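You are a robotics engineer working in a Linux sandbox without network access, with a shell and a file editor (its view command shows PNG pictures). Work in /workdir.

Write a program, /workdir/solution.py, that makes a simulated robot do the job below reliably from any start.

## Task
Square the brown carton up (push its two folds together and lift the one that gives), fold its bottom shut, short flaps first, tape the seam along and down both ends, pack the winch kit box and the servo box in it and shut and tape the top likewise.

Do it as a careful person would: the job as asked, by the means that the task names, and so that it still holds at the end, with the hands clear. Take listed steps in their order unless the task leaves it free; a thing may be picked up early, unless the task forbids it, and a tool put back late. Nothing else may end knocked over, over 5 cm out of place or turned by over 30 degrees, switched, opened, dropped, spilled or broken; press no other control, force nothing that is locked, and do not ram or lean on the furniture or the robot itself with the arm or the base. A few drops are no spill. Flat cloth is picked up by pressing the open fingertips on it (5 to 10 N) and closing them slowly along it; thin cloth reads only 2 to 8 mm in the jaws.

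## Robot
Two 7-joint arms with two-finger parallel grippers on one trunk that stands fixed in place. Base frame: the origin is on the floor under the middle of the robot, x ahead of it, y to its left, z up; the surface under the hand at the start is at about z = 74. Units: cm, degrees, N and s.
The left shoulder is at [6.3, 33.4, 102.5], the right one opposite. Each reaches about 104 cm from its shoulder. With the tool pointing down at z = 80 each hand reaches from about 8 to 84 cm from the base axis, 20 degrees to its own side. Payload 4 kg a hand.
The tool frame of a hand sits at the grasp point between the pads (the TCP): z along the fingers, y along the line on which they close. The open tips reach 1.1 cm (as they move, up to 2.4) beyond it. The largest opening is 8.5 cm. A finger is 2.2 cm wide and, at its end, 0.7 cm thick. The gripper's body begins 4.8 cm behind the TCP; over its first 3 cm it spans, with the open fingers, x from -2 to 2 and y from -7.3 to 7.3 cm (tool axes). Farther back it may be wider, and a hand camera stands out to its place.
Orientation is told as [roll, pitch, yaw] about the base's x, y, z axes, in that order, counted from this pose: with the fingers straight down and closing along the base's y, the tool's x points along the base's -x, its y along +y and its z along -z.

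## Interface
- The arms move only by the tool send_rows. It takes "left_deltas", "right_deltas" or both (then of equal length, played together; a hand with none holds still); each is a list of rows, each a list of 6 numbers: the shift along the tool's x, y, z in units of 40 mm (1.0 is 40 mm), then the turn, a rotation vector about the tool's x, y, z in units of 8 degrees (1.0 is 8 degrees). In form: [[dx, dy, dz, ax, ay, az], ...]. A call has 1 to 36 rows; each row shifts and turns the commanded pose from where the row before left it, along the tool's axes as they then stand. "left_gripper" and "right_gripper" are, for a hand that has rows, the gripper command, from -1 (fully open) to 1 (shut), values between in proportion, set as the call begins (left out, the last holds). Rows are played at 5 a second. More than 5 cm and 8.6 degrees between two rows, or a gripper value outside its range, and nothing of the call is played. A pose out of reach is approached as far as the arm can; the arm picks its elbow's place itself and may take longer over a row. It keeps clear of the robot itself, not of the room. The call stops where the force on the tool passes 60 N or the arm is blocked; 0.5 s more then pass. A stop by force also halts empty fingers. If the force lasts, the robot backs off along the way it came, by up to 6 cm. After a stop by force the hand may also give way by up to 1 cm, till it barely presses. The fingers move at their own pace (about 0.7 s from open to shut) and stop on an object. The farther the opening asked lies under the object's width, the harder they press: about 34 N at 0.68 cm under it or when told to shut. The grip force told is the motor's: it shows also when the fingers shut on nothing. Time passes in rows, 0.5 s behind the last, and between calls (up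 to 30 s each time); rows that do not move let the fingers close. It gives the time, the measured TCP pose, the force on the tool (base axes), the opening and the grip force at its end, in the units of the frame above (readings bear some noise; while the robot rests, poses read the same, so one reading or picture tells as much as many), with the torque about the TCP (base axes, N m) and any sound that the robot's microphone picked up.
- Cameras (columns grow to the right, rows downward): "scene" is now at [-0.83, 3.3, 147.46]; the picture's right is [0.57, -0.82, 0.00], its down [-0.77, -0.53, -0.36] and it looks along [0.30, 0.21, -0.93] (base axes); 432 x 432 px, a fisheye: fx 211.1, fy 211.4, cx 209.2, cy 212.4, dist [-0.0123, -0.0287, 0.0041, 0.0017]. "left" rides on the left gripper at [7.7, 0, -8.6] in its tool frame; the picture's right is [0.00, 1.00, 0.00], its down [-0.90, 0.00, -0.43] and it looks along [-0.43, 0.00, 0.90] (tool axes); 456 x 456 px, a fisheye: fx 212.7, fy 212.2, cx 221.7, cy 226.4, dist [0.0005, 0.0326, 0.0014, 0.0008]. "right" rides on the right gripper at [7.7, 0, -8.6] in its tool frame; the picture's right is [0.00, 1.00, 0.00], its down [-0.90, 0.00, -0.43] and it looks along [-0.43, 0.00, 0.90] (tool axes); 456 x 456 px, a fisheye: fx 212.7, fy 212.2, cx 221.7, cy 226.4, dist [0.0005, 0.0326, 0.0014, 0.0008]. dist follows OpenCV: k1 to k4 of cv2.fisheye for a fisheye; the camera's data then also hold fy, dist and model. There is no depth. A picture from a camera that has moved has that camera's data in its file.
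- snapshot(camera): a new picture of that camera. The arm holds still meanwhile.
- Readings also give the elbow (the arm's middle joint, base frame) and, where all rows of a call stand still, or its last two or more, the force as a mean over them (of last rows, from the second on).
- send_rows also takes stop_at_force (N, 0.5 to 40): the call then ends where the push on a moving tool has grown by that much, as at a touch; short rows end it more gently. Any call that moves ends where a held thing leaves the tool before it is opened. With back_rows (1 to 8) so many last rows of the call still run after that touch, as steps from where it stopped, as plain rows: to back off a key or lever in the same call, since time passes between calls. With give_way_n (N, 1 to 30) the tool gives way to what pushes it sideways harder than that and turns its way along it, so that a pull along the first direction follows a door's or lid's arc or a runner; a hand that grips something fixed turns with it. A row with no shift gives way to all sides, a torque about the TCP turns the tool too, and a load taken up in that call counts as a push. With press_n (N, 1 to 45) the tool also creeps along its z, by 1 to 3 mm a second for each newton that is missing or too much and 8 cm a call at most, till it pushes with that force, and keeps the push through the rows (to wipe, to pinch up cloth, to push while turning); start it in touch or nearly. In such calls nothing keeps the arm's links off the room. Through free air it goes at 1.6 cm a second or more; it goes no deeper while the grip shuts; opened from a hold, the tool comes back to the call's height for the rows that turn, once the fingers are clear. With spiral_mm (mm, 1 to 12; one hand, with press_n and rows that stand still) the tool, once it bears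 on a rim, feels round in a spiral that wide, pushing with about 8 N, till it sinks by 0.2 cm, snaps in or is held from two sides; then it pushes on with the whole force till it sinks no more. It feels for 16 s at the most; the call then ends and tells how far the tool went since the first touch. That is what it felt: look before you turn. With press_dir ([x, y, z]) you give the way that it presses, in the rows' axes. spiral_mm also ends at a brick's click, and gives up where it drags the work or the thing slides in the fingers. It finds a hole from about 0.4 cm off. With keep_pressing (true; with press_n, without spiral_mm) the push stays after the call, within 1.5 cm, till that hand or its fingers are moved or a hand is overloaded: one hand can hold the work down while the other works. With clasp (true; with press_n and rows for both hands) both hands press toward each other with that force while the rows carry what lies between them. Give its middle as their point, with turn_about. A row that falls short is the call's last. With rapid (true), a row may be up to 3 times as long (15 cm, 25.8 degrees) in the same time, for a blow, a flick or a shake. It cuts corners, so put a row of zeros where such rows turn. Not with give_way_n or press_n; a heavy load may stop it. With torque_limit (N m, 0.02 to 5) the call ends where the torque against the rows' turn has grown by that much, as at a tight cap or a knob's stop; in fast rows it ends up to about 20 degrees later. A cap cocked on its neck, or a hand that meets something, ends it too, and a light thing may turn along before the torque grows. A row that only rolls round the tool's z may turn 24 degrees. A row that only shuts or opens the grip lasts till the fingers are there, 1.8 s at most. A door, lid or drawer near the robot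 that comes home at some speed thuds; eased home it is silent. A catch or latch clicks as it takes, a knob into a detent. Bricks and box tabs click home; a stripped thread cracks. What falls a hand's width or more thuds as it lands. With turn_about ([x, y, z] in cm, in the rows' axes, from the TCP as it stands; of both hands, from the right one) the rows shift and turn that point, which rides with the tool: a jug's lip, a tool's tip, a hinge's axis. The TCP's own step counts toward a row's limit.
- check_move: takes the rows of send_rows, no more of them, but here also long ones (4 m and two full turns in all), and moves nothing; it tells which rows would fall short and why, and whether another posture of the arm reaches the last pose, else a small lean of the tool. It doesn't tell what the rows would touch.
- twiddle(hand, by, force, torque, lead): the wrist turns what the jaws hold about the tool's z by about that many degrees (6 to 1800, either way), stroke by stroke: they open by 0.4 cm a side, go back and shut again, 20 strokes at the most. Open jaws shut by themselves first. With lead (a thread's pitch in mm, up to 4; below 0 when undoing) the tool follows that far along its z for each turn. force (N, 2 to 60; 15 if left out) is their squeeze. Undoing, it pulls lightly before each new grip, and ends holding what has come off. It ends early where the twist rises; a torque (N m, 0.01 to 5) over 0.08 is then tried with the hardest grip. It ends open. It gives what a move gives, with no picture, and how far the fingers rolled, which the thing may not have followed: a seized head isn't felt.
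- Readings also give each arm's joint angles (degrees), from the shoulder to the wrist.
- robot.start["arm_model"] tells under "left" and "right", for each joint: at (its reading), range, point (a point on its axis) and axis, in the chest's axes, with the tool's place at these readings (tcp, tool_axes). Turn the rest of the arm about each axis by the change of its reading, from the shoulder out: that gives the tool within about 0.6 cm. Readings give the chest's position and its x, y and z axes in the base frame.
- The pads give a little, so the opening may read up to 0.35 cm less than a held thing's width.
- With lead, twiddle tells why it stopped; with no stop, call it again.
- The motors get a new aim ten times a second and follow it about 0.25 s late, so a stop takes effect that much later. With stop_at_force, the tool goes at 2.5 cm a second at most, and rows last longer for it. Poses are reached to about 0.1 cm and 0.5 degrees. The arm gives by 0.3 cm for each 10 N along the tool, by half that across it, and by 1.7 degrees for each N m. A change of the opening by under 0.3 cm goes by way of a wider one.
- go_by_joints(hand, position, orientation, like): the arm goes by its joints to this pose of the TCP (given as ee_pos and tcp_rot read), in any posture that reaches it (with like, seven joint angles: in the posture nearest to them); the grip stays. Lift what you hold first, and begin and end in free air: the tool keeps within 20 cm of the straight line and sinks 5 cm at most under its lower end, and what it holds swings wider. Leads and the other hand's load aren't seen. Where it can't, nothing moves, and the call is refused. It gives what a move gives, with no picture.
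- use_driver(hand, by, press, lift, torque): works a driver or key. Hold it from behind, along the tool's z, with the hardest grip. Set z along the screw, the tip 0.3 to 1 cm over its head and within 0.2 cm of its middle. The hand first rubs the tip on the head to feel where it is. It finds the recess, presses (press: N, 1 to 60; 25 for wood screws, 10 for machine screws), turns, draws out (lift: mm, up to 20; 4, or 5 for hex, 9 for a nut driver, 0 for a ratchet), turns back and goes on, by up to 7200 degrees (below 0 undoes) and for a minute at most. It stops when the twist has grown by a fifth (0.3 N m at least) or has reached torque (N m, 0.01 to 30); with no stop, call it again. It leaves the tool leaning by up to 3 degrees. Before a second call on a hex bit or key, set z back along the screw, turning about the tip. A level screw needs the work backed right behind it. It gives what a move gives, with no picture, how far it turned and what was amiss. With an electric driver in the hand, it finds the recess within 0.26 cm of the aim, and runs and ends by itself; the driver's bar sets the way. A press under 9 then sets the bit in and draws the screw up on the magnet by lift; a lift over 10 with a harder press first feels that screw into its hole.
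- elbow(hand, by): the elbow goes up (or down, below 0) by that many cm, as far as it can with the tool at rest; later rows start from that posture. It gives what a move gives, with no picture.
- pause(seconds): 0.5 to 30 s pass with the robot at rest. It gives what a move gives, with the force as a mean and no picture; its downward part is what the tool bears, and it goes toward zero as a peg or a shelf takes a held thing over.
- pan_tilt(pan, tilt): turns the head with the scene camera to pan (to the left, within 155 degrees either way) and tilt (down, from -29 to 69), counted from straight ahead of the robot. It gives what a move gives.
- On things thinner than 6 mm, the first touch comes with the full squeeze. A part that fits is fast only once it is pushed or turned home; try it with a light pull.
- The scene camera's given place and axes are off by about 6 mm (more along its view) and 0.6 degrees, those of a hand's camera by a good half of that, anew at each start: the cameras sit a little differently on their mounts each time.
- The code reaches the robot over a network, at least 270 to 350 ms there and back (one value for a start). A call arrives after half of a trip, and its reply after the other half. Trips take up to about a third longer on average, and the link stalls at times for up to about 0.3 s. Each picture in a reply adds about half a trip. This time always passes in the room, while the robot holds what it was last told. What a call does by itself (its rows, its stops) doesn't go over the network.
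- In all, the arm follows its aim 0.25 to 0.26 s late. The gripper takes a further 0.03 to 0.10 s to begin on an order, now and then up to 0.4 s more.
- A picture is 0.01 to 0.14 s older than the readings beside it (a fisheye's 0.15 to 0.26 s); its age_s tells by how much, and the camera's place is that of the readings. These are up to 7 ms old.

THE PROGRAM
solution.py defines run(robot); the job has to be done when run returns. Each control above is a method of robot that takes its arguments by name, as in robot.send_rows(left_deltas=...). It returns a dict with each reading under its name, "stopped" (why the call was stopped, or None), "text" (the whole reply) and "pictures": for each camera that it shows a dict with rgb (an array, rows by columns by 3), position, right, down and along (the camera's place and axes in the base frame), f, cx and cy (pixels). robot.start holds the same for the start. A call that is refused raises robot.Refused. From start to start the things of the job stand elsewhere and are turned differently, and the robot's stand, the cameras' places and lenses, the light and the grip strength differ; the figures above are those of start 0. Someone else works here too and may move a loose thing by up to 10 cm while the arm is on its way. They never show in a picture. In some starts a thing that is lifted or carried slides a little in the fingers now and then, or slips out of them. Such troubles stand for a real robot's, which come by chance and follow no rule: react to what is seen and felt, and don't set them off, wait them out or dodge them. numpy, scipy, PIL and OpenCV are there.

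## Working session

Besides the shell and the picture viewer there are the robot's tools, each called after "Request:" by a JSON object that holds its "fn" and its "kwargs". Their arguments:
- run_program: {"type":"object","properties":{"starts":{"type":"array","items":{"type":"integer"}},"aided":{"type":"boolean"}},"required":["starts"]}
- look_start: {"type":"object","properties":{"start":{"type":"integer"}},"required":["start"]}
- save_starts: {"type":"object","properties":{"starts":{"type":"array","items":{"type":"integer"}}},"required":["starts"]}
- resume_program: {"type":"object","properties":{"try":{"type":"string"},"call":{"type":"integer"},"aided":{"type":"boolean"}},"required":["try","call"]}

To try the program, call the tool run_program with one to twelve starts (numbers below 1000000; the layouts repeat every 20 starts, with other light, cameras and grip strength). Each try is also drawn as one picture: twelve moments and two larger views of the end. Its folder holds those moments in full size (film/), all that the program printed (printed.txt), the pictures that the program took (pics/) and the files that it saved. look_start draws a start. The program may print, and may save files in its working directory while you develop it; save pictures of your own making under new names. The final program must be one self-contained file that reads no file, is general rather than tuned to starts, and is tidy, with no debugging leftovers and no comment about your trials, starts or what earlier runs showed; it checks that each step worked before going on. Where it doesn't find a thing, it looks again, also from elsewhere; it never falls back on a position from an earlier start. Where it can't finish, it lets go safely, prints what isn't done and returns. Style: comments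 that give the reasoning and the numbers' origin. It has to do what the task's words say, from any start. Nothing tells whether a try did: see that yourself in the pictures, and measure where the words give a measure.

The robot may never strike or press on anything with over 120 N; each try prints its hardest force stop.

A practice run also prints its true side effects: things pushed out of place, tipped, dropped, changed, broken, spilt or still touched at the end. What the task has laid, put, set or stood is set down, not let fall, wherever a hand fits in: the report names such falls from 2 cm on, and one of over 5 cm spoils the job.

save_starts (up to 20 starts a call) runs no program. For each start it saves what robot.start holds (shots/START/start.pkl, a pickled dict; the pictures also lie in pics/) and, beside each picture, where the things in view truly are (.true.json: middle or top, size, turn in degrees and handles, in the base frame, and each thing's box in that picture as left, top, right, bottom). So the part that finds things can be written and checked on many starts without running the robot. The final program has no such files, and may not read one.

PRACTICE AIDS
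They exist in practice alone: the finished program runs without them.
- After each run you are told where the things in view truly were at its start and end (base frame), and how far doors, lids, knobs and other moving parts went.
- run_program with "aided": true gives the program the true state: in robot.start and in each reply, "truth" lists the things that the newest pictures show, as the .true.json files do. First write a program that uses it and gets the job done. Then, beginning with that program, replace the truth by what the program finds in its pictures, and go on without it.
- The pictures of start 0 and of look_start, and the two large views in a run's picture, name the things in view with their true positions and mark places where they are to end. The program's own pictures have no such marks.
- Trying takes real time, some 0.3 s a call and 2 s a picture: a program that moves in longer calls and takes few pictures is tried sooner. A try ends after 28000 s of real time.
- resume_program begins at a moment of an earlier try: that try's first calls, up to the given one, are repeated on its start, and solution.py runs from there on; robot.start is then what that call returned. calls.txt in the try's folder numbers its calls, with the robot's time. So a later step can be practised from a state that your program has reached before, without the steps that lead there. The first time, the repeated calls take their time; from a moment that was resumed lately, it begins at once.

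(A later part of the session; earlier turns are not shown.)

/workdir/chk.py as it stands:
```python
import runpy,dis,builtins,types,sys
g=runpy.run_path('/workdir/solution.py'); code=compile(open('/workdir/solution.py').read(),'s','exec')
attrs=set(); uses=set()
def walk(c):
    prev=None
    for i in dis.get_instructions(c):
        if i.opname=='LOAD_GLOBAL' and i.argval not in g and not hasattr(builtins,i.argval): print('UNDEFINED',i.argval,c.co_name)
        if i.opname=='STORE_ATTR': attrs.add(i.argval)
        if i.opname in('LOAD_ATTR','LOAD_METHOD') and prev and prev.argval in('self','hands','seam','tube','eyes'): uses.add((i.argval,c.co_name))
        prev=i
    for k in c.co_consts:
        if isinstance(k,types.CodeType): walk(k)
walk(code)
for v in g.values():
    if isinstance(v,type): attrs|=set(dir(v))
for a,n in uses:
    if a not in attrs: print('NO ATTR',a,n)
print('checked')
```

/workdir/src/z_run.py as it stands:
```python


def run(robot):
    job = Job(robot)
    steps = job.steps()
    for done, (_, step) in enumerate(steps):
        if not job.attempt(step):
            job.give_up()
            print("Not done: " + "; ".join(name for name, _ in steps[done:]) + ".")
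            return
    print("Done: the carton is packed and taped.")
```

```bash
cd /workdir && ls && ls src && wc -l src/*.py && cat fin.sh && cat rs.py && cat tmp/ed.py
```

```text
bd.sh
chk.py
crop.py
dev
dg.sh
dry.py
endv.py
fin.sh
last.sh
lg.py
lg.sh
mk.sh
mont.py
old
pics
rs.py
runs
sheet.py
shots
smoke.py
solution.py
src
start0
tmp
verr.py
vt.py
zoomv.py
hook.py
p0_head.py
p1_arm.py
p2_hands.py
p3_things.py
p4_vision.py
p5_moves.py
p6_job.py
x_break.py
x_cam.py
x_job.py
x_survey.py
z_run.py
   47 src/hook.py
  122 src/p0_head.py
   97 src/p1_arm.py
  162 src/p2_hands.py
  139 src/p3_things.py
  328 src/p4_vision.py
  167 src/p5_moves.py
  885 src/p6_job.py
   15 src/x_break.py
   13 src/x_cam.py
   49 src/x_job.py
    7 src/x_survey.py
   11 src/z_run.py
 2042 total
#!/bin/bash
cd /workdir; cat src/p[0-9]*.py src/z_run.py | grep -v '#DEV' > solution.py && python3 chk.py; wc -l solution.py
#!/usr/bin/env python3
"""rs.py [rundir step] [last]: builds solution.py (dev), resuming at a step"""
import sys,glob,base64,re,subprocess
a=sys.argv[1:]; x=open('/workdir/src/x_job.py').read()
if len(a)>=2:
    d=glob.glob(f'/workdir/runs/{a[0]}*')[0]; raw=open(f'{d}/state{int(a[1]):02d}.pkl','rb').read()
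    x=x.replace('STATE = None',f'STATE = {base64.b64encode(raw)!r}').replace('FIRST, LAST = 0, 99',f'FIRST, LAST = {a[1]}, {a[2] if len(a)>2 else 99}')
    print(d,[l for l in open(d+'/log.txt') if l.startswith(f'== {int(a[1])} ')])
elif a: x=x.replace('FIRST, LAST = 0, 99',f'FIRST, LAST = 0, {a[0]}')
open('/workdir/tmp/x_run.py','w').write(x); subprocess.run(['/workdir/bd.sh','tmp/x_run.py'])
def edit(p,*pairs):
    p='/workdir/src/'+p; s=open(p).read()
    for a,b in pairs:
        assert s.count(a)==1,(s.count(a),a); s=s.replace(a,b)
    open(p,'w').write(s)
```

```bash
cd /workdir && cat src/p0*.py src/p1*.py
```

```text
"""Erect a flat carton, tape its bottom, pack two boxes in it and tape its top.

Units are cm, degrees and N; places are in the robot's base frame.
"""
import itertools
import math
from collections import namedtuple
from contextlib import suppress

import cv2
import numpy as np
from scipy.optimize import minimize
from scipy.spatial.transform import Rotation

X, Y, Z = np.eye(3)
LEFT, RIGHT = BOTH = ("left", "right")
SIDE = {LEFT: 1.0, RIGHT: -1.0}
TABLE = 74.0
TRIES = 7                             # at each step, before the job is given up

Pose = namedtuple("Pose", "p R")


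class Trouble(Exception):
    """A step did not go as planned; the caller may clear the hands and try again."""


# ------------------------------------------------------------------ geometry

def vec(*parts):
    return np.array(parts, float)


def unit(v):
    return np.asarray(v, float) / np.linalg.norm(v)


def sin(deg):
    return math.sin(math.radians(deg))


def cos(deg):
    return math.cos(math.radians(deg))


def wrap(deg, period=360.0):
    return (deg + period / 2) % period - period / 2


def heading(deg):
    """The level direction that is turned by deg from straight ahead."""
    return vec(cos(deg), sin(deg), 0)


def heading_of(way):
    return math.degrees(math.atan2(way[1], way[0]))


def at_height(p, z):
    return vec(p[0], p[1], z)


def rot(axis, deg):
    x, y, z = axis
    c, s = cos(deg), sin(deg)
    k = 1 - c
    return np.array([[c + x * x * k, x * y * k - z * s, x * z * k + y * s],
                     [y * x * k + z * s, c + y * y * k, y * z * k - x * s],
                     [z * x * k - y * s, z * y * k + x * s, c + z * z * k]])


def turn_of(R):
    """Rotation vector of R, in degrees."""
    v = vec(R[2, 1] - R[1, 2], R[0, 2] - R[2, 0], R[1, 0] - R[0, 1]) / 2
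    s, c = np.linalg.norm(v), (np.trace(R) - 1) / 2
    if s < 1e-4:
        return np.degrees(v) if c > 0 else Rotation.from_matrix(R).as_rotvec(degrees=True)
    return v / s * math.degrees(math.atan2(s, c))


def frame(z, x):
    """Tool axes with the fingers along z and the camera's side as near to x as can be."""
    z = unit(z)
    x = unit(x - z * (x @ z))
    return np.column_stack([x, np.cross(z, x), z])


def leaning(inward, deg):
    """Tool axes with the fingers pointing down and by deg inward, the camera outside."""
    return frame(inward * sin(deg) - Z * cos(deg), -inward * cos(deg) - Z * sin(deg))


def shifted(pose, by):
    return Pose(pose.p + by, pose.R)


def between(a, b, step=4.0, turn=7.5, pivot=np.zeros(3)):
    """Poses from a (left out) to b; the point pivot (tool axes) goes in a straight line."""
    twist = turn_of(a.R.T @ b.R)
    angle = np.linalg.norm(twist)
    start, end = a.p + a.R @ pivot, b.p + b.R @ pivot
    way = np.linalg.norm(end - start) + math.radians(angle) * np.linalg.norm(pivot)
    count = max(1, math.ceil(way / step - 1e-6), math.ceil(angle / turn - 1e-6))
    poses = []
    for u in np.arange(1, count + 1) / count:
        R = a.R @ rot(twist / angle, angle * u) if angle > 1e-6 else b.R
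        poses.append(Pose(start + (end - start) * u - R @ pivot, R))
    return poses


def through(*poses, **pace):
    return [pose for a, b in zip(poses, poses[1:]) for pose in between(a, b, **pace)]


def apart(a, b):
    """How far two poses differ; 2.5 degrees count like 1 cm."""
    return np.linalg.norm(a.p - b.p) + np.linalg.norm(turn_of(a.R.T @ b.R)) / 2.5


def nearest(path, pose):
    return int(np.argmin([apart(step, pose) for step in path]))


# ---------------------------------------------------------------- kinematics

class Arm:
    """One arm's kinematics, used to choose a posture that lasts through a whole step."""

    def __init__(self, start, hand):
        model, chest = start["arm_model"][hand], np.array(start["chest position"])
        self.side = SIDE[hand]
        self.zero = np.array(model["at"])
        self.low, self.high = np.array(model["range"]).T
        self.points = np.array(model["point"]) + chest
        self.axes = np.array([unit(axis) for axis in model["axis"]])
        tool_x, _, tool_z = np.array(model["tool_axes"])
        self.tool = Pose(np.array(model["tcp"]) + chest, frame(tool_z, tool_x))

    def forward(self, q):
        """The tool's pose, and a point and the direction of each joint's axis."""
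        R, shift = np.eye(3), np.zeros(3)
        points, axes = np.empty((7, 3)), np.empty((7, 3))
        for i, angle in enumerate(q - self.zero):
            points[i], axes[i] = R @ self.points[i] + shift, R @ self.axes[i]
            R = R @ rot(self.axes[i], angle)
            shift = points[i] - R @ self.points[i]
        return Pose(R @ self.tool.p + shift, R @ self.tool.R), points, axes

    def solve(self, pose, q, rounds=12):
        """Least joint motion from q to the pose, which is how the robot follows rows.

        Gives the angles, the joint points and the Jacobian, or None if out of reach.
        """
        for _ in range(rounds):
            tool, points, axes = self.forward(q)
            # Lengths count in units of the hand's 30 cm, to weigh like angles.
            error = np.r_[(pose.p - tool.p) / 30, np.radians(turn_of(pose.R @ tool.R.T))]
            J = np.vstack([np.cross(axes, tool.p - points).T / 30, axes.T])
            size = np.linalg.norm(error)
            if size < 3e-3:
                return q, points, J
            step = J.T @ np.linalg.solve(J @ J.T + 1e-3 * np.eye(6), error)
            q = q + np.degrees(step) * min(1.0, 0.5 / size)
        return None

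    def margin(self, q):
        return min(np.min(q - self.low), np.min(self.high - q))

    def postures(self, pose):
        """Postures at the pose, with the elbow swung round step by step."""
        seeds = (vec(0, 35, swing, 90, 0, 70, 0) for swing in (0, -60, 60))
        first = next(filter(None, (self.solve(pose, q, 60) for q in seeds)), None)
        found = [first[0]] if first else []
        for way in (1, -1) if first else ():
            q, _, J = first
            idle = np.linalg.svd(J)[2][-1] * way
            for _ in range(22):
                result = self.solve(pose, q + 14 * idle)
                if not result or result[1][3, 2] < TABLE + 20:
                    break
                q, _, J = result
                new = np.linalg.svd(J)[2][-1]
                idle = new if new @ idle > 0 else -new
                found.append(q)
        # Half turns of the joints on both sides of a hinge mirror that hinge's angle.
        found = [q if q[1] > 0 else q * [1, -1, 1, 1, 1, 1, 1] + [180, 0, 180, 0, 0, 0, 0]
                 for q in found]
        found = [q if q[5] > 0 else q * [1, 1, 1, 1, 1, -1, 1] + [0, 0, 0, 0, 180, 0, 180]
                 for q in found]
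        return [q for q in map(wrap, found) if self.margin(q) > 1]

    def elbow_room(self, elbow):
        """The elbow stays up, clear of the head and of the other arm. The left one also stays
        within the robot's own width, for a wall may stand on that side. Scaled like degrees."""
        ahead, out, up = elbow * [1, self.side, 1]
        return min(1.5 * (up - 95), 1.5 * (out - 8), 2 * ahead + 10,
                   4 * (44 - out) if self.side > 0 else math.inf)

    def merit(self, q, path):
        """How well a posture lasts along a path; about the least joint margin in degrees."""
        worst = 25.0
        for pose in path:
            result = self.solve(pose, q)
            if not result:
                return -math.inf
            q, points, _ = result
            worst = min(worst, self.margin(q), self.elbow_room(points[3]))
        return worst

    def plan(self, path, now, as_is):
        """The best merit and its posture at the path's start; None where rows do as well."""
        def worth(q):
            # On the way there all joints turn evenly, and the elbow bulges out.
            way = min(self.elbow_room(self.forward(step)[1][3]) for step in np.linspace(now, q, 7)[1:])
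            return min(self.merit(q, path), 2 * way + 10) - 0.012 * np.abs(q - now).sum()
        best = max(self.postures(path[0]), key=worth, default=None)
        if best is None or worth(best) <= as_is + 2:
            return as_is, None
        return self.merit(best, path), best
```

```bash
cd /workdir && cat src/p2*.py
```

```text
# -------------------------------------------------------------------- motion

DOWN = np.diag([-1.0, 1.0, -1.0])     # tool axes at roll, pitch and yaw 0
OPEN, SHUT = 8.5, 0.0


def tip_length(gap):
    """How far the fingertips reach beyond the TCP; they swing back as they open."""
    return float(np.interp(gap, [0, 3, 5, 7, 8.5], [2.4, 2.3, 2.05, 1.6, 1.1]))


def putting(point, R, part):
    """The pose with axes R that puts a part of the hand (tool axes) at the point."""
    return Pose(point - R @ part, R)


class Hands:
    """Moves the hands along poses in the base frame and keeps the newest readings."""

    def __init__(self, robot):
        self.robot = robot
        self.reading = robot.start
        self.arm = {hand: Arm(robot.start, hand) for hand in BOTH}
        self.aim = {hand: self.pose(hand) for hand in BOTH}
        self.loaded = set()           # hands that hold something
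        self.heard = []

    def pose(self, hand):
        angles = self.reading[hand + "_tcp_rot"]
        return Pose(vec(*self.reading[hand + "_ee_pos"]),
                    Rotation.from_euler("xyz", angles, degrees=True).as_matrix() @ DOWN)

    def force(self, hand):
        return vec(*self.reading[hand + "_wrist_force"])

    def gap(self, hand):
        return self.reading[hand + "_finger_gap"]

    def joints(self, hand):
        return vec(*self.reading[hand + "_joint angles"])

    def call(self, name, keep=(), **arguments):
        """Calls the robot. Hands not named in keep take their next rows from where they are."""
        try:
            self.reading = getattr(self.robot, name)(**arguments)
        except self.robot.Refused as refusal:
            raise Trouble(f"{name} was refused: {refusal}") from None
        for hand in BOTH:
            if hand not in keep or self.reading["stopped"]:
                self.aim[hand] = self.pose(hand)
        self.heard += [line for line in self.reading["text"].splitlines() if "heard" in line]
        return self.reading["stopped"]

    def count(self, sound):
        return sum(line.count(sound) for line in self.heard)

    def at_rest(self, hand):
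        """Once a push is off, the hand is where it aims."""
        self.aim[hand] = self.pose(hand)

    def rows(self, hand, path):
        poses = [self.aim[hand]] + path
        return [np.r_[a.R.T @ (b.p - a.p) / 4, turn_of(a.R.T @ b.R) / 8].tolist()
                for a, b in zip(poses, poses[1:])]

    def play(self, paths, gaps=None, **options):
        """Plays a path for one hand or both. Tells whether a wanted touch ended it."""
        count = max(map(len, paths.values()))
        paths = {hand: path + path[-1:] * (count - len(path)) for hand, path in paths.items()}
        feeling = "press_n" in options
        arguments = {hand + "_deltas": self.rows(hand, path[:36]) for hand, path in paths.items()}
        for hand, gap in (gaps or {}).items():
            arguments[hand + "_gripper"] = 1 - 2 * gap / OPEN
        stopped = self.call("send_rows", keep=() if feeling else paths, **arguments, **options)
        # Whatever is carried here is over 2 cm thick.
        emptied = {hand for hand in self.loaded if self.gap(hand) < 1.2}
        if emptied:
            self.loaded -= emptied
            raise Trouble("the load slipped out of the hand")
        if stopped and "left the tool" in stopped:
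            # Empty fingers that come off a surface give this stop too: go on.
            return self.play({hand: self.rest_of(hand, path) for hand, path in paths.items()},
                             gaps, **options)
        if stopped:
            if "stop_at_force" in options:
                return True
            raise Trouble(stopped)
        for hand, path in paths.items() if not feeling else ():
            self.aim[hand] = path[:36][-1]
            miss = np.linalg.norm(self.pose(hand).p - self.aim[hand].p)
            # Unloaded, the hand is where it aims, so the sum of the rows cannot drift.
            if miss > 2.5 or hand not in self.loaded and np.linalg.norm(self.force(hand)) < 2.5:
                self.aim[hand] = self.pose(hand)
            if miss > 2.5:
                raise Trouble(f"the {hand} hand fell {miss:.0f} cm short")
        if count > 36:
            return self.play({hand: path[36:] for hand, path in paths.items()}, **options)
        return False

    def follow(self, paths, **options):
        """Makes the steps of these paths from wherever pressing has taken each hand."""
        for first in range(0, len(next(iter(paths.values()))) - 1, 36):
            self.aim.update({hand: path[first] for hand, path in paths.items()})
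            self.play({hand: path[first + 1:first + 37] for hand, path in paths.items()}, **options)
            if any(apart(path[:first + 37][-1], self.pose(hand)) > 6 for hand, path in paths.items()):
                raise Trouble("the hands have strayed from their way")

    def rest_of(self, hand, path):
        here = self.aim[hand]
        index = nearest(path, here)
        return between(here, path[index]) + path[index + 1:]

    def move(self, goals, gaps=None, step=4.0, turn=7.5, **options):
        """Moves each hand straight to its goal, or through its list of goals."""
        paths = {hand: through(self.aim[hand], *(goal if isinstance(goal, list) else [goal]),
                               step=step, turn=turn) for hand, goal in goals.items()}
        return self.play(paths, gaps, **options)

    def shift(self, shifts, **options):
        return self.move({hand: shifted(self.aim[hand], by) for hand, by in shifts.items()},
                         **options)

    def jaws(self, gaps):
        self.play({hand: [self.aim[hand]] for hand in gaps}, gaps)

    def press(self, hand, path, direction, force, **options):
        """Follows the path while pushing along direction (base axes) with that force."""
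        self.play({hand: path}, press_n=force,
                  press_dir=(self.aim[hand].R.T @ direction).tolist(), **options)

    def lasting(self, hand, poses):
        """How well the present posture lasts through these poses, and the best posture for them."""
        arm, now = self.arm[hand], self.joints(hand)
        path = poses[:1] + through(*poses, step=9, turn=18)
        as_is = arm.merit(now, between(self.aim[hand], poses[0], 9, 18) + path)
        # 12 degrees of margin cover what the robot's own choice of elbow adds.
        return (as_is, None) if as_is >= 12 else arm.plan(path, now, as_is)

    def reach(self, plans, gaps=None):
        """Takes each hand to the first of its poses, in a posture that lasts through the rest.

        Rows are preferred: they go straight, while a move by the joints swings out.
        """
        for hand, poses in plans.items():
            merit, posture = self.lasting(hand, poses)
            if merit == -math.inf:
                raise Trouble(f"the {hand} hand cannot reach {np.round(poses[0].p)}")
            if posture is not None:
                angles = Rotation.from_matrix(poses[0].R @ DOWN).as_euler("xyz", degrees=True)
                stopped = self.call("go_by_joints", hand=hand, position=poses[0].p.tolist(),
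                                    orientation=angles.tolist(), like=posture.tolist())
                if stopped:
                    raise Trouble(stopped)
        self.move({hand: poses[0] for hand, poses in plans.items()}, gaps)

    def reaches(self, hand, path):
        return "(row" not in self.robot.check_move(**{hand + "_deltas": self.rows(hand, path)})["text"]

    def picture(self, camera):
        return self.robot.snapshot(camera=camera)["pictures"][camera]
```

```bash
cd /workdir && cat src/p3*.py src/p5*.py
```

```text
# ---------------------------------------------------------------- the things

# Colour classes of a pixel. HIDDEN is the robot itself or outside the picture.
HIDDEN, PLAIN, BRIGHT, SHADE, DARK, BROWN, RED, GREEN, BLUE, TEAL = range(10)


def evidence(votes):
    """What a pixel of each class says for a part being there; -1 unless votes names it."""
    table = np.full(10, -1.0, np.float32)
    for colour, vote in {HIDDEN: 0, **votes}.items():
        table[colour] = vote
    return table


def block(x, y, z):
    """The corners of a block that spans these three ranges."""
    return np.array(list(itertools.product(x, y, z)), float)


class Place(namedtuple("Place", "x y yaw")):
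    """Where a thing stands on the table, and the heading of its own x axis."""

    @property
    def along(self):
        return heading(self.yaw)

    @property
    def across(self):
        return heading(self.yaw + 90)

    def point(self, along=0.0, across=0.0, up=0.0):
        return vec(self.x, self.y, TABLE + up) + self.along * along + self.across * across

    def turned_near(self, yaw):
        """The same place for a thing that looks alike after half a turn."""
        return self._replace(yaw=yaw + wrap(self.yaw - yaw, 180))

    def distance(self, other):
        return math.hypot(self.x - other.x, self.y - other.y)


# parts: (evidence, pieces) pairs; a later part covers an earlier one. A piece is convex and given
# by its corners in the thing's own axes, with z from the table up. patch: the height and the
# width of its colour's patch, where a search sets out from. period: the turn that leaves it alike.
Shape = namedtuple("Shape", "name parts colour patch period glossy")

# The carton, measured between the middles of its 0.35 cm card.
LENGTH, WIDTH, DEPTH, FLAP, CARD = 22.3, 15.35, 10.1, 7.5, 0.35
CARD_EVIDENCE = evidence({BROWN: 1, DARK: 0, BRIGHT: -0.6, RED: 0, GREEN: 0, BLUE: 0})
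TUBE = DEPTH / 2 + FLAP               # half its length with the flaps straight out


def carton_shape(pieces, height):
    return Shape("carton", [(CARD_EVIDENCE, pieces)], BROWN, (height, 20), 180, False)


def flat_carton():
    """Its x axis runs from fold to fold."""
    half = (LENGTH + WIDTH) / 2 - CARD
    return carton_shape([block((-half, half), (-TUBE, TUBE), (0, 0.9))], 0.9)


def lying_carton(corner=90.0):
    """A tube on a long wall, x across that wall; corner is its inner angle at the +x edge."""
    lean = vec(-cos(corner), 0, sin(corner)) * WIDTH
    low = [vec(s * LENGTH / 2, 0, CARD / 2) for s in (1, -1)]
    ring = [low[0], low[0] + lean, low[1] + lean, low[1]]
    return carton_shape([np.array([a - Y * TUBE, a + Y * TUBE, b + Y * TUBE, b - Y * TUBE])
                         for a, b in zip(ring, ring[1:] + ring[:1])], WIDTH / 2)


def rim_height(on_flaps):
    """Height over the table of the top of a standing carton's walls."""
    return DEPTH + (FLAP if on_flaps else CARD)


def standing_carton(on_flaps, short=0.0, long=0.0):
    """x along the seam; the upper flaps are folded inward by short and long degrees."""
    rim, faces = rim_height(on_flaps), []
    for out, half, side, fold in ((X, LENGTH / 2, Y * WIDTH / 2, short),
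                                  (Y, WIDTH / 2, X * LENGTH / 2, long)):
        for sign in (1, -1):
            foot = sign * out * (half + CARD / 2)
            hinge = foot + Z * rim
            tip = hinge + FLAP * (Z * cos(fold) - sign * out * sin(fold))
            faces += [np.array([a - side, a + side, b + side, b - side])
                      for a, b in ((foot, hinge), (hinge, tip))]
    return carton_shape(faces, rim / 2 + 2)


def box_shape(name, colour, length, width, height):
    """A coloured box; a white strip takes up a third of its top. Its gloss may glare."""
    body = block((-length / 2, length / 2), (-width / 2, width / 2), (0, height))
    strip = block((-length / 2, length / 2), (-width / 2, -width / 6), (height, height))
    return Shape(name, [(evidence({colour: 1, DARK: 0.5, SHADE: 0, BRIGHT: -0.1, TEAL: 0}), [body]),
                        (evidence({BRIGHT: 0.5, PLAIN: -0.1, SHADE: -0.5}), [strip])],
                 colour, (0.7 * height, width), 360, True)


Box = namedtuple("Box", "length width height shape")
WINCH = Box(12.0, 5.5, 4.4, box_shape("winch kit box", GREEN, 12.0, 5.5, 4.4))
SERVO = Box(7.5, 5.0, 3.6, box_shape("servo box", BLUE, 7.5, 5.0, 3.6))

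# The tape gun lies on its side plate: x from the handle to the roller, measured from its middle.
ROLL, ROLL_RADIUS = vec(3.65, 0.9, 2.9), 5.4


def gun_axes(yaw, slope=0.0, roll=0.0):
    """It points down by slope; a roll of 90 degrees stands it upright, roller below."""
    return rot(Z, yaw) @ rot(Y, slope) @ rot(X, roll)


def disc(radius, z):
    """A circle about the axis of the roll of tape."""
    return np.array([at_height(ROLL, z) + radius * heading(a) for a in range(0, 360, 20)])


HANDLE_PART = (evidence({RED: 1, DARK: 0, BRIGHT: -0.5, BROWN: -0.5}),
               [block((-15.35, -2.6), (-2.8, -0.6), (1.4, 4.4))])
HUB_PART = (evidence({RED: 1, DARK: 0, BRIGHT: -0.3}), [disc(3.8, 5.5)])
GUN = Shape("tape gun", [HANDLE_PART, HUB_PART], RED, (4.5, 16), 360, False)


def fallen_gun(hub_shows):
    """The gun seen from its hub's or its plate's side. Its tape is about as brown as card,
    so it counts for less than the red parts."""
    roll = (0.5 * evidence({BROWN: 0.4, DARK: 0, RED: -0.5}),
            [np.vstack([disc(ROLL_RADIUS, 0.5), disc(ROLL_RADIUS, 5.3)])])
    plate = (evidence(dict.fromkeys(range(10), 0.0) | {RED: -1}),
             [np.array([[-3.5, -3, 0], [14.5, -6.4, 0], [15, -4.4, 0], [5, 2.4, 0], [-3.5, 2.4, 0]])])
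    face = [HUB_PART] if hub_shows else [(HUB_PART[0], [disc(3.8, 0.4)]), plate]
    return GUN._replace(parts=[roll, HANDLE_PART, *face], patch=(5, 8))


# How it can come to rest: the height of its handle's middle, its slope and its roll.
HANDLE_MIDDLE = vec(-9.0, -1.7, 2.9)
GUN_RESTS = ((2.9, 0, 0), (2.9, 0, 180), (4.2, -17, -90), (12.8, 23, -90), (2.4, -7, 90))


# ------------------------------------------------- poses at the carton and gun

TIP = vec(0, 0, 2.4)                  # the end of the shut fingers, in tool axes
TIP_EDGE = vec(-1.1, 0, 2.4)          # its edge on the side away from the camera
FOLD = 18.5                           # from the flat carton's middle to a fold
LEG = 4.9                             # the tape runs half-way down each end, as the leaflet shows
SEAM_YAW = 6.0                        # the hand with the gun then passes inside its own shoulder


def outward(place, hand, walls):
    """The way from the carton's middle to this hand's one of its long or short walls."""
    way = place.across if walls == "long" else place.along
    return way if way[1] * SIDE[hand] > 0 else -way


def flap_pose(hinge, inward, angle, radius, lean, clear=0.0):
    """Shut fingertips on the outside of a flap that is folded inward by angle."""
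    along, out = Z * cos(angle) + inward * sin(angle), Z * sin(angle) - inward * cos(angle)
    R = leaning(inward, lean)
    return putting(hinge + along * radius + out * (CARD / 2 + clear + 1.1 * abs(R[:, 0] @ out)),
                   R, TIP)


class Opening:
    """Both hands' poses while the flat tube opens and its short walls rise by an angle.

    way runs from the fold that gives to the backed one. The backing finger draws the tube
    9 cm along as it opens, so that its middle stays where it is.
    """

    GAP, LEAN = 4.5, 25.0

    def __init__(self, fold, way):
        self.fold, self.way = fold, way

    @staticmethod
    def drawn(angle):
        return float(np.interp(angle, [20, 110], [0, 9]))

    def foot(self, angle):
        return self.fold - self.way * self.drawn(angle)

    def clearing(self):
        """The backing hand's way out from under the overhanging wall."""
        return [shifted(self.backing(112), 4 * self.way + 1.5 * Z),
                putting(self.fold + 6 * self.way + 14 * Z, leaning(-self.way, 25), TIP)]

    def backing(self, angle):
        """Leaning by 5 degrees, the finger touches the lower layer only and leaves the upper one
        free to rise; later it leans out of the overhanging wall's way."""
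        lean = np.interp(angle, [70, 110], [5, 40])
        out = np.interp(angle, [45, 90, 115], [0, 0.35, 1])
        up = np.interp(angle, [0, 30], [-0.04, 0.1]) + 2.2 * sin(lean)
        return putting(self.foot(angle) + self.way * out + Z * up, leaning(-self.way, lean), TIP_EDGE)

    def lifting(self, angle):
        """Half-open fingers astride the rising fold: the outer one pushes the short wall and the
        inner one bears on the top wall, so the fold cannot slip out from between them."""
        way = self.way
        crease = (self.foot(angle) - 22 * way + Z * CARD / 2
                  + WIDTH * (Z * sin(angle) - way * cos(angle)))
        below, slope = self.GAP * sin(self.LEAN) - CARD / 2, max(angle, 90 - self.LEAN)
        pad_end = crease - Z * below + way * (below * cos(slope) - CARD / 2) / sin(slope)
        # Short of square, a push on the top wall would lock the tube; beyond, it opens it.
        play = np.interp(angle, [85, 112], [0.5, -0.15])
        R = frame(way * sin(self.LEAN) - Z * cos(self.LEAN), X - way * way[0])
        outer = -np.sign(R[:, 1] @ way) * self.GAP / 2
        return putting(pad_end + play * Z, R, vec(0, outer, tip_length(self.GAP)))


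CLASP_GAP = 5.0                       # wide enough for the two tips to steady the carton
LEVEL_CLASP = {LEFT: (180, 15), RIGHT: (0, 0)}    # the roll and sway that suit each wrist


def clasp_pose(middle, axis, hand, half, roll, sway):
    """Half-open fingertips on a wall; the camera is rolled about axis from straight up.

    Both tips stay on the wall however the hand slants about its y. It slants so that the wrist
    rises over what lies on the table, and sways forward, away from its own shoulder.
    """
    out = axis * SIDE[hand]
    R = rot(axis, roll) @ frame(-out, Z)
    slant = np.clip((35 * Z + sway * np.cross(axis, Z)) @ R[:, 0], -36, 36)
    return putting(middle + out * (half + 1.1 * abs(sin(slant))), R @ rot(Y, -slant),
                   Z * tip_length(CLASP_GAP))


# The gun is held at the head of its handle, as near to its roller as can be. Leaning over the
# roll, the pads lie aslant and grip a longer piece of the handle; beyond 30 degrees the camera
# would touch the hub. All in the gun's own axes.
GRASP = vec(-5.0, -1.7, 3.5)
GRIP = DOWN @ rot(Y, 30) @ rot(Z, 180)
ROLLER, ROLLER_RADIUS = vec(14.1, -5.05, 2.9), 1.2
HELD_ROLLER = GRIP.T @ (ROLLER - GRASP)
HANDLE = 2.2


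def holding(gun):
    """The hand's pose for a pose of the gun, which is that of its roller."""
    return putting(gun.p, gun.R @ GRIP, HELD_ROLLER)


def held_gun(hand):
    return Pose(hand.p + hand.R @ HELD_ROLLER, hand.R @ GRIP.T)


def raising(gun, bench):
    """Poses of the gun from lying flat to hanging on edge, to the right of the carton.

    Lifted flat, its weight would twist it between the pads with 0.3 N m, more than a weak grip
    bears. So its head stays on the table while it is drawn round, to bring the wrist within
    reach, and rolled on edge.
    """
    flat = gun.point(*ROLLER)
    foot = vec(min(flat[0], bench.x + 16), bench.y - 35, TABLE)
    poses = [Pose(flat, gun_axes(gun.yaw))]
    for slope, roll in ((2, 0), (6, 18), (11, 36), (16, 54), (20, 70)):
        R = gun_axes(-36, slope, roll)
        lean = vec(R[2, 2], math.hypot(R[0, 2], R[1, 2]))
        # It bears on the corner of its side plate first, then on the roller's rim.
        poses.append(Pose(foot + (max(lean @ (2.9, 0.5), lean @ (2.4, 1.2)) - 0.1) * Z, R))
    return poses + [Pose(foot + vec(-3, 4, 26), gun_axes(-36, 45, 85))]


TAIL, TAIL_TO_HEAD = vec(-12.8, -1.7, 2.9), 28.1
SHOULDER = vec(6.3, -33.4, 102.5)


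def from_above(point, camera_side):
    """The right hand pointing down at a point; far out it leans, to reach."""
    out = (point - SHOULDER) * [1, 1, 0]
    lean = np.interp(np.linalg.norm(out), [50, 80], [0, 35])
    return Pose(point, frame(unit(out) * sin(lean) - Z * cos(lean), camera_side))


def tail_arc(tail, yaw):
    """The tail's way up from where it lies till the gun stands on its head."""
    first = math.degrees(math.asin(np.clip((tail[2] - TABLE) / TAIL_TO_HEAD, 0.1, 0.9)))
    arc = [TAIL_TO_HEAD * (Z * sin(a) - heading(yaw) * cos(a)) for a in np.linspace(first, 90, 15)]
    return [tail + point - arc[0] for point in arc]


class Seam:
    """Poses of the upright gun at a shut carton; s runs along the seam, away from the robot."""

    def __init__(self, place, top):
        self.yaw, self.middle = place.yaw, place.point(up=top)
        self.along, self.across = place.along, place.across

    def pose(self, s, up, slope):
        return Pose(self.middle + self.along * s + Z * up, gun_axes(self.yaw, slope, 90))

    def where(self, gun):
        """The roller's s and its height over the carton's top."""
        return (gun.p - self.middle) @ self.along, gun.p[2] - self.middle[2]


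def outline(place, half_along, half_across):
    return np.array([place.point(a * half_along, b * half_across)[:2]
                     for a, b in ((1, 1), (1, -1), (-1, -1), (-1, 1))], np.float32)


def glide(start, goal, count):
    """Places from start to goal, both included."""
    return [Place(*place) for place in np.linspace(start, goal, count)]
```

```bash
cd /workdir && cat src/p4*.py
```

```text
# -------------------------------------------------------------------- vision

def colour_classes(rgb, table):
    """Classes by hue, saturation and brightness, all relative to the table's own colour."""
    hue, saturation, value = cv2.split(cv2.cvtColor(rgb / table.astype(np.float32),
                                                    cv2.COLOR_RGB2HSV))
    classes = np.select([value < 0.42, value < 0.72, value < 1.13], [DARK, SHADE, PLAIN], BRIGHT)
    burnt = rgb[..., :2].min(axis=2) > 250
    classes[burnt] = BRIGHT
    # The table's saturation stays under 0.1. Card has 0.42, so its edge lies at half of
    # that, but it pales where the picture is burnt out. In the dark, noise looks like colour.
    floor = np.where(value < 0.42, 0.3, 0.14) + (value < 0.14)
    card = np.where(burnt, 0.09, floor + 0.07)
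    for colour, low, high, least in ((RED, -25, 17, floor), (BROWN, 17, 68, card),
                                     (GREEN, 68, 162, floor), (TEAL, 162, 192, floor),
                                     (BLUE, 192, 270, floor)):
        classes[(saturation > least) & ((hue - low) % 360 < high - low)] = colour
    return classes.astype(np.uint8)


class View:
    """A fisheye picture, with the robot's own parts masked out."""

    def __init__(self, camera, picture, balls):
        self.camera, self.rgb = camera, picture["rgb"]
        self.position = vec(*picture["position"])
        self.axes = np.array([picture[name] for name in ("right", "down", "along")], float)
        self.focal, self.centre = vec(picture["f"], picture["fy"]), vec(picture["cx"], picture["cy"])
        self.bend = np.r_[picture["dist"][::-1], 1.0]
        self.table = None
        self.clear = np.zeros(self.rgb.shape[:2], np.uint8)
        middle = self.rgb.shape[0] // 2
        cv2.circle(self.clear, (middle, middle), int(1.03 * middle), 1, -1)
        if camera != "scene":
            self.clear[self.own_fingers()] = 0
        for centre, radius in balls:
            way = centre - self.position
            distance = np.linalg.norm(way)
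            if distance > 2.5 * radius and way @ self.axes[2] > 0.2 * distance:
                size = 1.15 * self.focal[0] * math.asin(radius / distance)
                cv2.circle(self.clear, tuple(map(int, self.project(centre))), int(size), 0, -1)

    def own_fingers(self):
        """The black fingers: the dark, colourless patch that rises from the lower edge."""
        smooth = cv2.blur(self.rgb, (3, 3)).astype(int)
        height, width = smooth.shape[:2]
        base = smooth[-40:-10, width // 2 - 60:width // 2 + 60].max(axis=2)
        dark = (smooth.max(axis=2) < 35 + 2.2 * np.median(base)) & (np.ptp(smooth, axis=2) < 20)
        dark[:height // 2] = False
        _, labels = cv2.connectedComponents(dark.astype(np.uint8))
        fingers = dark & (labels == labels[-25, width // 2])
        return cv2.dilate(fingers.astype(np.uint8), np.ones((7, 7), np.uint8)) > 0

    def project(self, points):
        local = (points - self.position) @ self.axes.T
        off = np.hypot(local[..., 0], local[..., 1]) + 1e-9
        angle = np.arctan2(off, local[..., 2])
        angle = angle * np.where(angle < 1.3, np.polyval(self.bend, angle ** 2), 2)
        return self.centre + self.focal * local[..., :2] * (angle / off)[..., None]

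    def sample(self, points):
        """Colours at a grid of points in the room, and which of them are in clear view."""
        pixels = self.project(points).astype(np.float32)
        return (cv2.remap(self.rgb, pixels, None, cv2.INTER_LINEAR),
                cv2.remap(self.clear, pixels, None, cv2.INTER_NEAREST) > 0)

    def classes(self, points):
        rgb, clear = self.sample(points)
        return colour_classes(rgb, self.table) * clear

    def table_colour(self):
        """The usual colour of what is bright and nearly grey in the middle of the table."""
        rgb, clear = self.sample(level_grid((36, 66), (-55, 35), TABLE, 1.0))
        rgb = rgb[clear].astype(float)
        grey = rgb[(rgb.max(axis=1) > 80) & (np.ptp(rgb, axis=1) < 0.22 * rgb.max(axis=1))]
        return np.median(grey, axis=0) if len(grey) > 100 else vec(190, 190, 190)


def level_grid(xs, ys, z, step):
    x, y = np.meshgrid(np.arange(*xs, step), np.arange(*ys, step), indexing="ij")
    return np.dstack([x, y, np.full(x.shape, z)])


class Window:
    """The part of a view around a thing, redrawn as a pinhole picture so edges are straight."""

    SIZE = 280

    def __init__(self, view, shape, place, margin):
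        corners = np.vstack([piece for _, pieces in shape.parts for piece in pieces])
        middle = place.point(up=corners[:, 2].max() / 2)
        radius = np.linalg.norm(corners - Z * corners[:, 2].max() / 2, axis=1).max() + margin
        self.view, self.distance = view, np.linalg.norm(middle - view.position)
        self.axes = frame(middle - view.position, view.axes[0]).T
        half = math.tan(min(math.asin(min(radius / self.distance, 1)), 1.0))
        self.focal = self.SIZE / 2 / half
        steps = (np.arange(self.SIZE) - self.SIZE / 2) / self.focal
        rays = np.dstack([*np.meshgrid(steps, steps), np.ones((self.SIZE, self.SIZE))])
        self.classes = view.classes(view.position + rays @ self.axes)
        # A blur of 0.25 cm lets views that disagree a little settle on their mean.
        blur = 0.25 * self.focal / self.distance
        self.votes = [cv2.GaussianBlur(votes[self.classes], (0, 0), blur)
                      for votes, _ in shape.parts]
        self.cell = (self.distance / self.focal) ** 2

    def trust(self, shape):
        """A mounting error grows with the distance; gloss glares when seen from straight above."""
        slant = math.degrees(math.acos(-self.axes[2, 2]))
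        glare = np.interp(slant, [20, 33], [0.03, 1]) if shape.glossy else 1
        return glare * (0.4 if self.view.table.min() > 250 else 1) / (self.distance + 15) ** 2

    def outline(self, shape, pose):
        """Which part of the shape each pixel would show; 0 for none."""
        image = np.zeros((self.SIZE, self.SIZE), np.uint8)
        R, shift = self.axes @ pose.R, self.axes @ (pose.p - self.view.position)
        for number, (_, pieces) in enumerate(shape.parts, 1):
            local = np.array(pieces) @ R.T + shift
            pixels = self.SIZE / 2 + self.focal * local[..., :2] / np.maximum(local[..., 2:], 1)
            for piece in np.rint(16 * pixels).astype(np.int32):
                cv2.fillConvexPoly(image, cv2.convexHull(piece), number, cv2.LINE_8, 4)
        return image

    def score(self, shape, pose):
        """The evidence inside the outline, in square cm."""
        image = self.outline(shape, pose)
        return self.cell * sum(float(np.vdot(votes, (image == number).astype(np.float32)))
                               for number, votes in enumerate(self.votes, 1))

    def seen(self, shape, pose):
        """The area of the outline that is in clear view."""
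        return self.cell * np.count_nonzero(self.outline(shape, pose) * self.classes)


def standing_at(place):
    return Pose(place.point(), rot(Z, place.yaw))


def climb(score, start, steps, fineness):
    """The values near start with the best score."""
    start, steps = vec(*start), vec(*steps)
    simplex = np.vstack([np.zeros(len(start)), np.eye(len(start))])
    best = minimize(lambda u: -score(start + u * steps), simplex[0], method="Nelder-Mead",
                    options={"initial_simplex": simplex, "xatol": fineness, "fatol": math.inf})
    return start + best.x * steps


def mounting_error(view, tool):
    """How far a hand's camera sits from its given place, in tool axes.

    The outline of the open fingertips is known (2.2 by 0.7 cm; their rounded end shows 0.9
    beyond the TCP), so the error is the shift that lays this outline on the edge from black to bright.
    """
    corners = np.array([[1.1, 4.95, 0.1], [1.1, 4.95, 0.9], [1.1, 4.25, 0.9],
                        [-1.1, 4.25, 0.9], [-1.1, 4.25, -1.8]])
    sides = np.array([np.linspace(a, b, 8)[1:-1] for a, b in zip(corners, corners[1:])])
    sides = np.vstack([sides, (sides * [1, -1, 1])[:, ::-1]])
    light = cv2.GaussianBlur(view.rgb.max(axis=2).astype(np.float32), (0, 0), 1.2)

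    def contrast(error):
        pixels = view.project((sides - error) @ tool.R.T + tool.p)
        out = (pixels[:, -1:] - pixels[:, :1])[..., ::-1] * [-1, 1]
        out *= 2 / np.linalg.norm(out, axis=-1, keepdims=True)
        outside, inside = (cv2.remap(light, spots.astype(np.float32), None, cv2.INTER_LINEAR)
                           for spots in (pixels + out, pixels - out))
        return np.mean(outside - inside)

    coarse = max(itertools.product(np.arange(-0.9, 1, 0.2), repeat=3), key=contrast)
    return climb(contrast, coarse, (0.1, 0.1, 0.1), 0.1)


# share: how much of the outline agrees with the views, up to 1; evidence: how much in all.
Fit = namedtuple("Fit", "place share evidence")


class Sight:
    """Fits the outlines of known shapes to a few views of one moment."""

    def __init__(self, views):
        self.views = views

    def windows(self, shape, place, margin=6):
        windows = [Window(view, shape, place, margin) for view in self.views]
        return [(window, window.trust(shape)) for window in windows]

    @staticmethod
    def score(windows, shape, place):
        pose = standing_at(place)
        return sum(weight * window.score(shape, pose) for window, weight in windows)

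    def fit(self, shape, guess, turns=(0,)):
        """The best place near the guess."""
        def score(place):
            return self.score(windows, shape, Place(*place))

        windows = self.windows(shape, guess)
        starts = [guess._replace(yaw=guess.yaw + turn) for turn in turns]
        place = Place(*max((climb(score, start, (2.5, 2.5, 12), 0.1) for start in starts), key=score))
        if place.distance(guess) > 2:
            windows = self.windows(shape, place)
        place = Place(*climb(score, place, (0.6, 0.6, 2), 0.03))
        seen = sum(weight * window.seen(shape, standing_at(place)) for window, weight in windows)
        return Fit(place, score(place) / max(seen, 1e-9), score(place))

    def patch(self, shape):
        """Where the largest patch of the shape's colour lies on the table."""
        height, size = shape.patch
        grid = level_grid((16, 84), (-84, 48), TABLE + height, 0.5)
        votes = 0.0
        for view in self.views:
            classes = view.classes(grid)
            near = 1 / (np.linalg.norm(grid - view.position, axis=2) + 40) ** 2
            votes += near * np.select([classes == shape.colour, classes == HIDDEN], [1, 0], -0.2)
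        density = cv2.GaussianBlur(votes, (0, 0), 0.7 * size)
        x, y, _ = grid[np.unravel_index(density.argmax(), density.shape)]
        return Place(x, y, 0.0)

    def search(self, shape):
        return self.fit(shape, self.patch(shape), range(0, shape.period, 30))

    def gun_at_rest(self):
        """The pose of a gun that may lie any way round."""
        def pose(x, y, yaw, up, slope, roll):
            R = gun_axes(yaw, slope, roll)
            return Pose(vec(x, y, TABLE + up) - R @ HANDLE_MIDDLE, R)

        def score(values):
            gun, total = pose(*values), 0.0
            for window, weight in windows:
                hub_shows = (window.view.position - gun.p) @ gun.R[:, 2] > ROLL[2]
                total += weight * window.score(sides[hub_shows], gun)
            return total

        def settled(rest, yaw, part):
            """From a start with this part of the gun at the red patch."""
            x, y, _ = spot.point() + gun_axes(yaw, *rest[1:]) @ (HANDLE_MIDDLE - part)
            return [*climb(lambda place: score([*place, *rest]), (x, y, yaw), (4, 4, 20), 0.25), *rest]

        sides = {shows: fallen_gun(shows) for shows in (False, True)}
        spot = self.patch(sides[False])
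        windows = self.windows(sides[False], spot, 16)
        rough = sorted(itertools.starmap(settled, itertools.product(
            GUN_RESTS, range(0, 360, 45), (HANDLE_MIDDLE, ROLL))), key=score)
        best = max((climb(score, start, (1, 1, 5, 1, 5, 8), 0.1) for start in rough[-8:]), key=score)
        gun = pose(*best)
        handle = (HANDLE_MIDDLE + np.linspace(-5 * X, 5 * X, 21))[None] @ gun.R.T + gun.p
        classes = np.array([view.classes(handle) for view in self.views])
        self.q = np.count_nonzero(classes == RED) / max(np.count_nonzero(classes), 1), best  #DEV
        if np.count_nonzero(classes == RED) <= 0.4 * np.count_nonzero(classes):
            raise Trouble("the tape gun is not seen")
        return gun

    def colour_inside(self, colour, carton):
        """The largest area of this colour that a view shows through the open carton's rim."""
        grid = level_grid((-10, 10), (-6.5, 6.5), rim_height(False), 0.25)
        points = grid @ rot(Z, carton.yaw).T + carton.point()
        return max(np.count_nonzero(view.classes(points) == colour) for view in self.views) / 16

    def table_edge(self):
        """How far ahead the table begins: the floor before it is much darker than its top."""
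        view = self.views[0]
        grid = level_grid((8, 48), (-30, 10), TABLE, 0.5)
        rgb, clear = view.sample(grid)
        lit = ((rgb / view.table).max(axis=2) > 0.7) & clear
        share = lit.sum(axis=1) / np.maximum(clear.sum(axis=1), 1)
        return grid[np.flatnonzero(share < 0.5).max(initial=0), 0, 0]


def swapped_share(before, now):
    """How much of the gun's red hub and brown tape has changed places between two pictures.

    Both fill the middle of the holding hand's view from close by, so even a small slide shows.
    """
    first, second = (colour_classes(view.rgb[170:300], view.table) for view in (before, now))
    gun = np.isin(first, (RED, BROWN)) & np.isin(second, (RED, BROWN))
    return np.count_nonzero(gun & (first != second)) / max(np.count_nonzero(gun), 1)


def robot_balls(hands, camera):
    """Balls that cover the arms, save the camera's own hand."""
    balls = []
    for hand in BOTH:
        tool, points, _ = hands.arm[hand].forward(hands.joints(hand))
        chain = [points[1], points[3], points[5], tool.p - 12 * tool.R[:, 2]]
        if hand == camera:
            chain.pop()
        else:
            spread = 1 + hands.gap(hand) / 2
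            balls += [(tool.p + tool.R @ offset, radius) for offset, radius in (
                (vec(7.7, 0, -9.5), 3.5), (vec(0, 3.5, -6), 4), (vec(0, -3.5, -6), 4),
                (vec(0, spread, -1.5), 2.6), (vec(0, -spread, -1.5), 2.6),
                (vec(0, spread - 0.5, 1), 1.8), (vec(0, 0.5 - spread, 1), 1.8))]
        balls += [(a + (b - a) * u, 5.3) for a, b in zip(chain, chain[1:])
                  for u in np.linspace(0, 1, 10)]
    return balls


class Eyes:
    """The three cameras, each with the correction of its mounting and its colour cast."""

    CAMERAS = ("scene",) + BOTH

    def __init__(self, hands):
        self.hands = hands
        self.error = {hand: mounting_error(View(hand, hands.reading["pictures"][hand], []),
                                           hands.pose(hand)) for hand in BOTH}
        self.error["scene"] = np.zeros(3)
        self.table = {}

    def view(self, camera):
        view = View(camera, self.hands.picture(camera), robot_balls(self.hands, camera))
        axes = self.hands.pose(camera).R if camera in BOTH else np.eye(3)
        view.position += axes @ self.error[camera]
        if camera not in self.table:
            self.table[camera] = view.table_colour()
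        view.table = self.table[camera]
        return view

    def look(self, *cameras):
        return Sight([self.view(camera) for camera in cameras or self.CAMERAS])

    def align_scene(self, sight, shape, place):
        """The scene camera is the less exact one: shift it till it agrees with the hands'."""
        scene, *others = sight.views
        near, far = (Sight(views).fit(shape, place) for views in (others, [scene]))
        if min(near.share, far.share) > 0.6 and near.place.distance(far.place) < 3:
            self.error["scene"] += near.place.point() - far.place.point()
            scene.position += near.place.point() - far.place.point()
```

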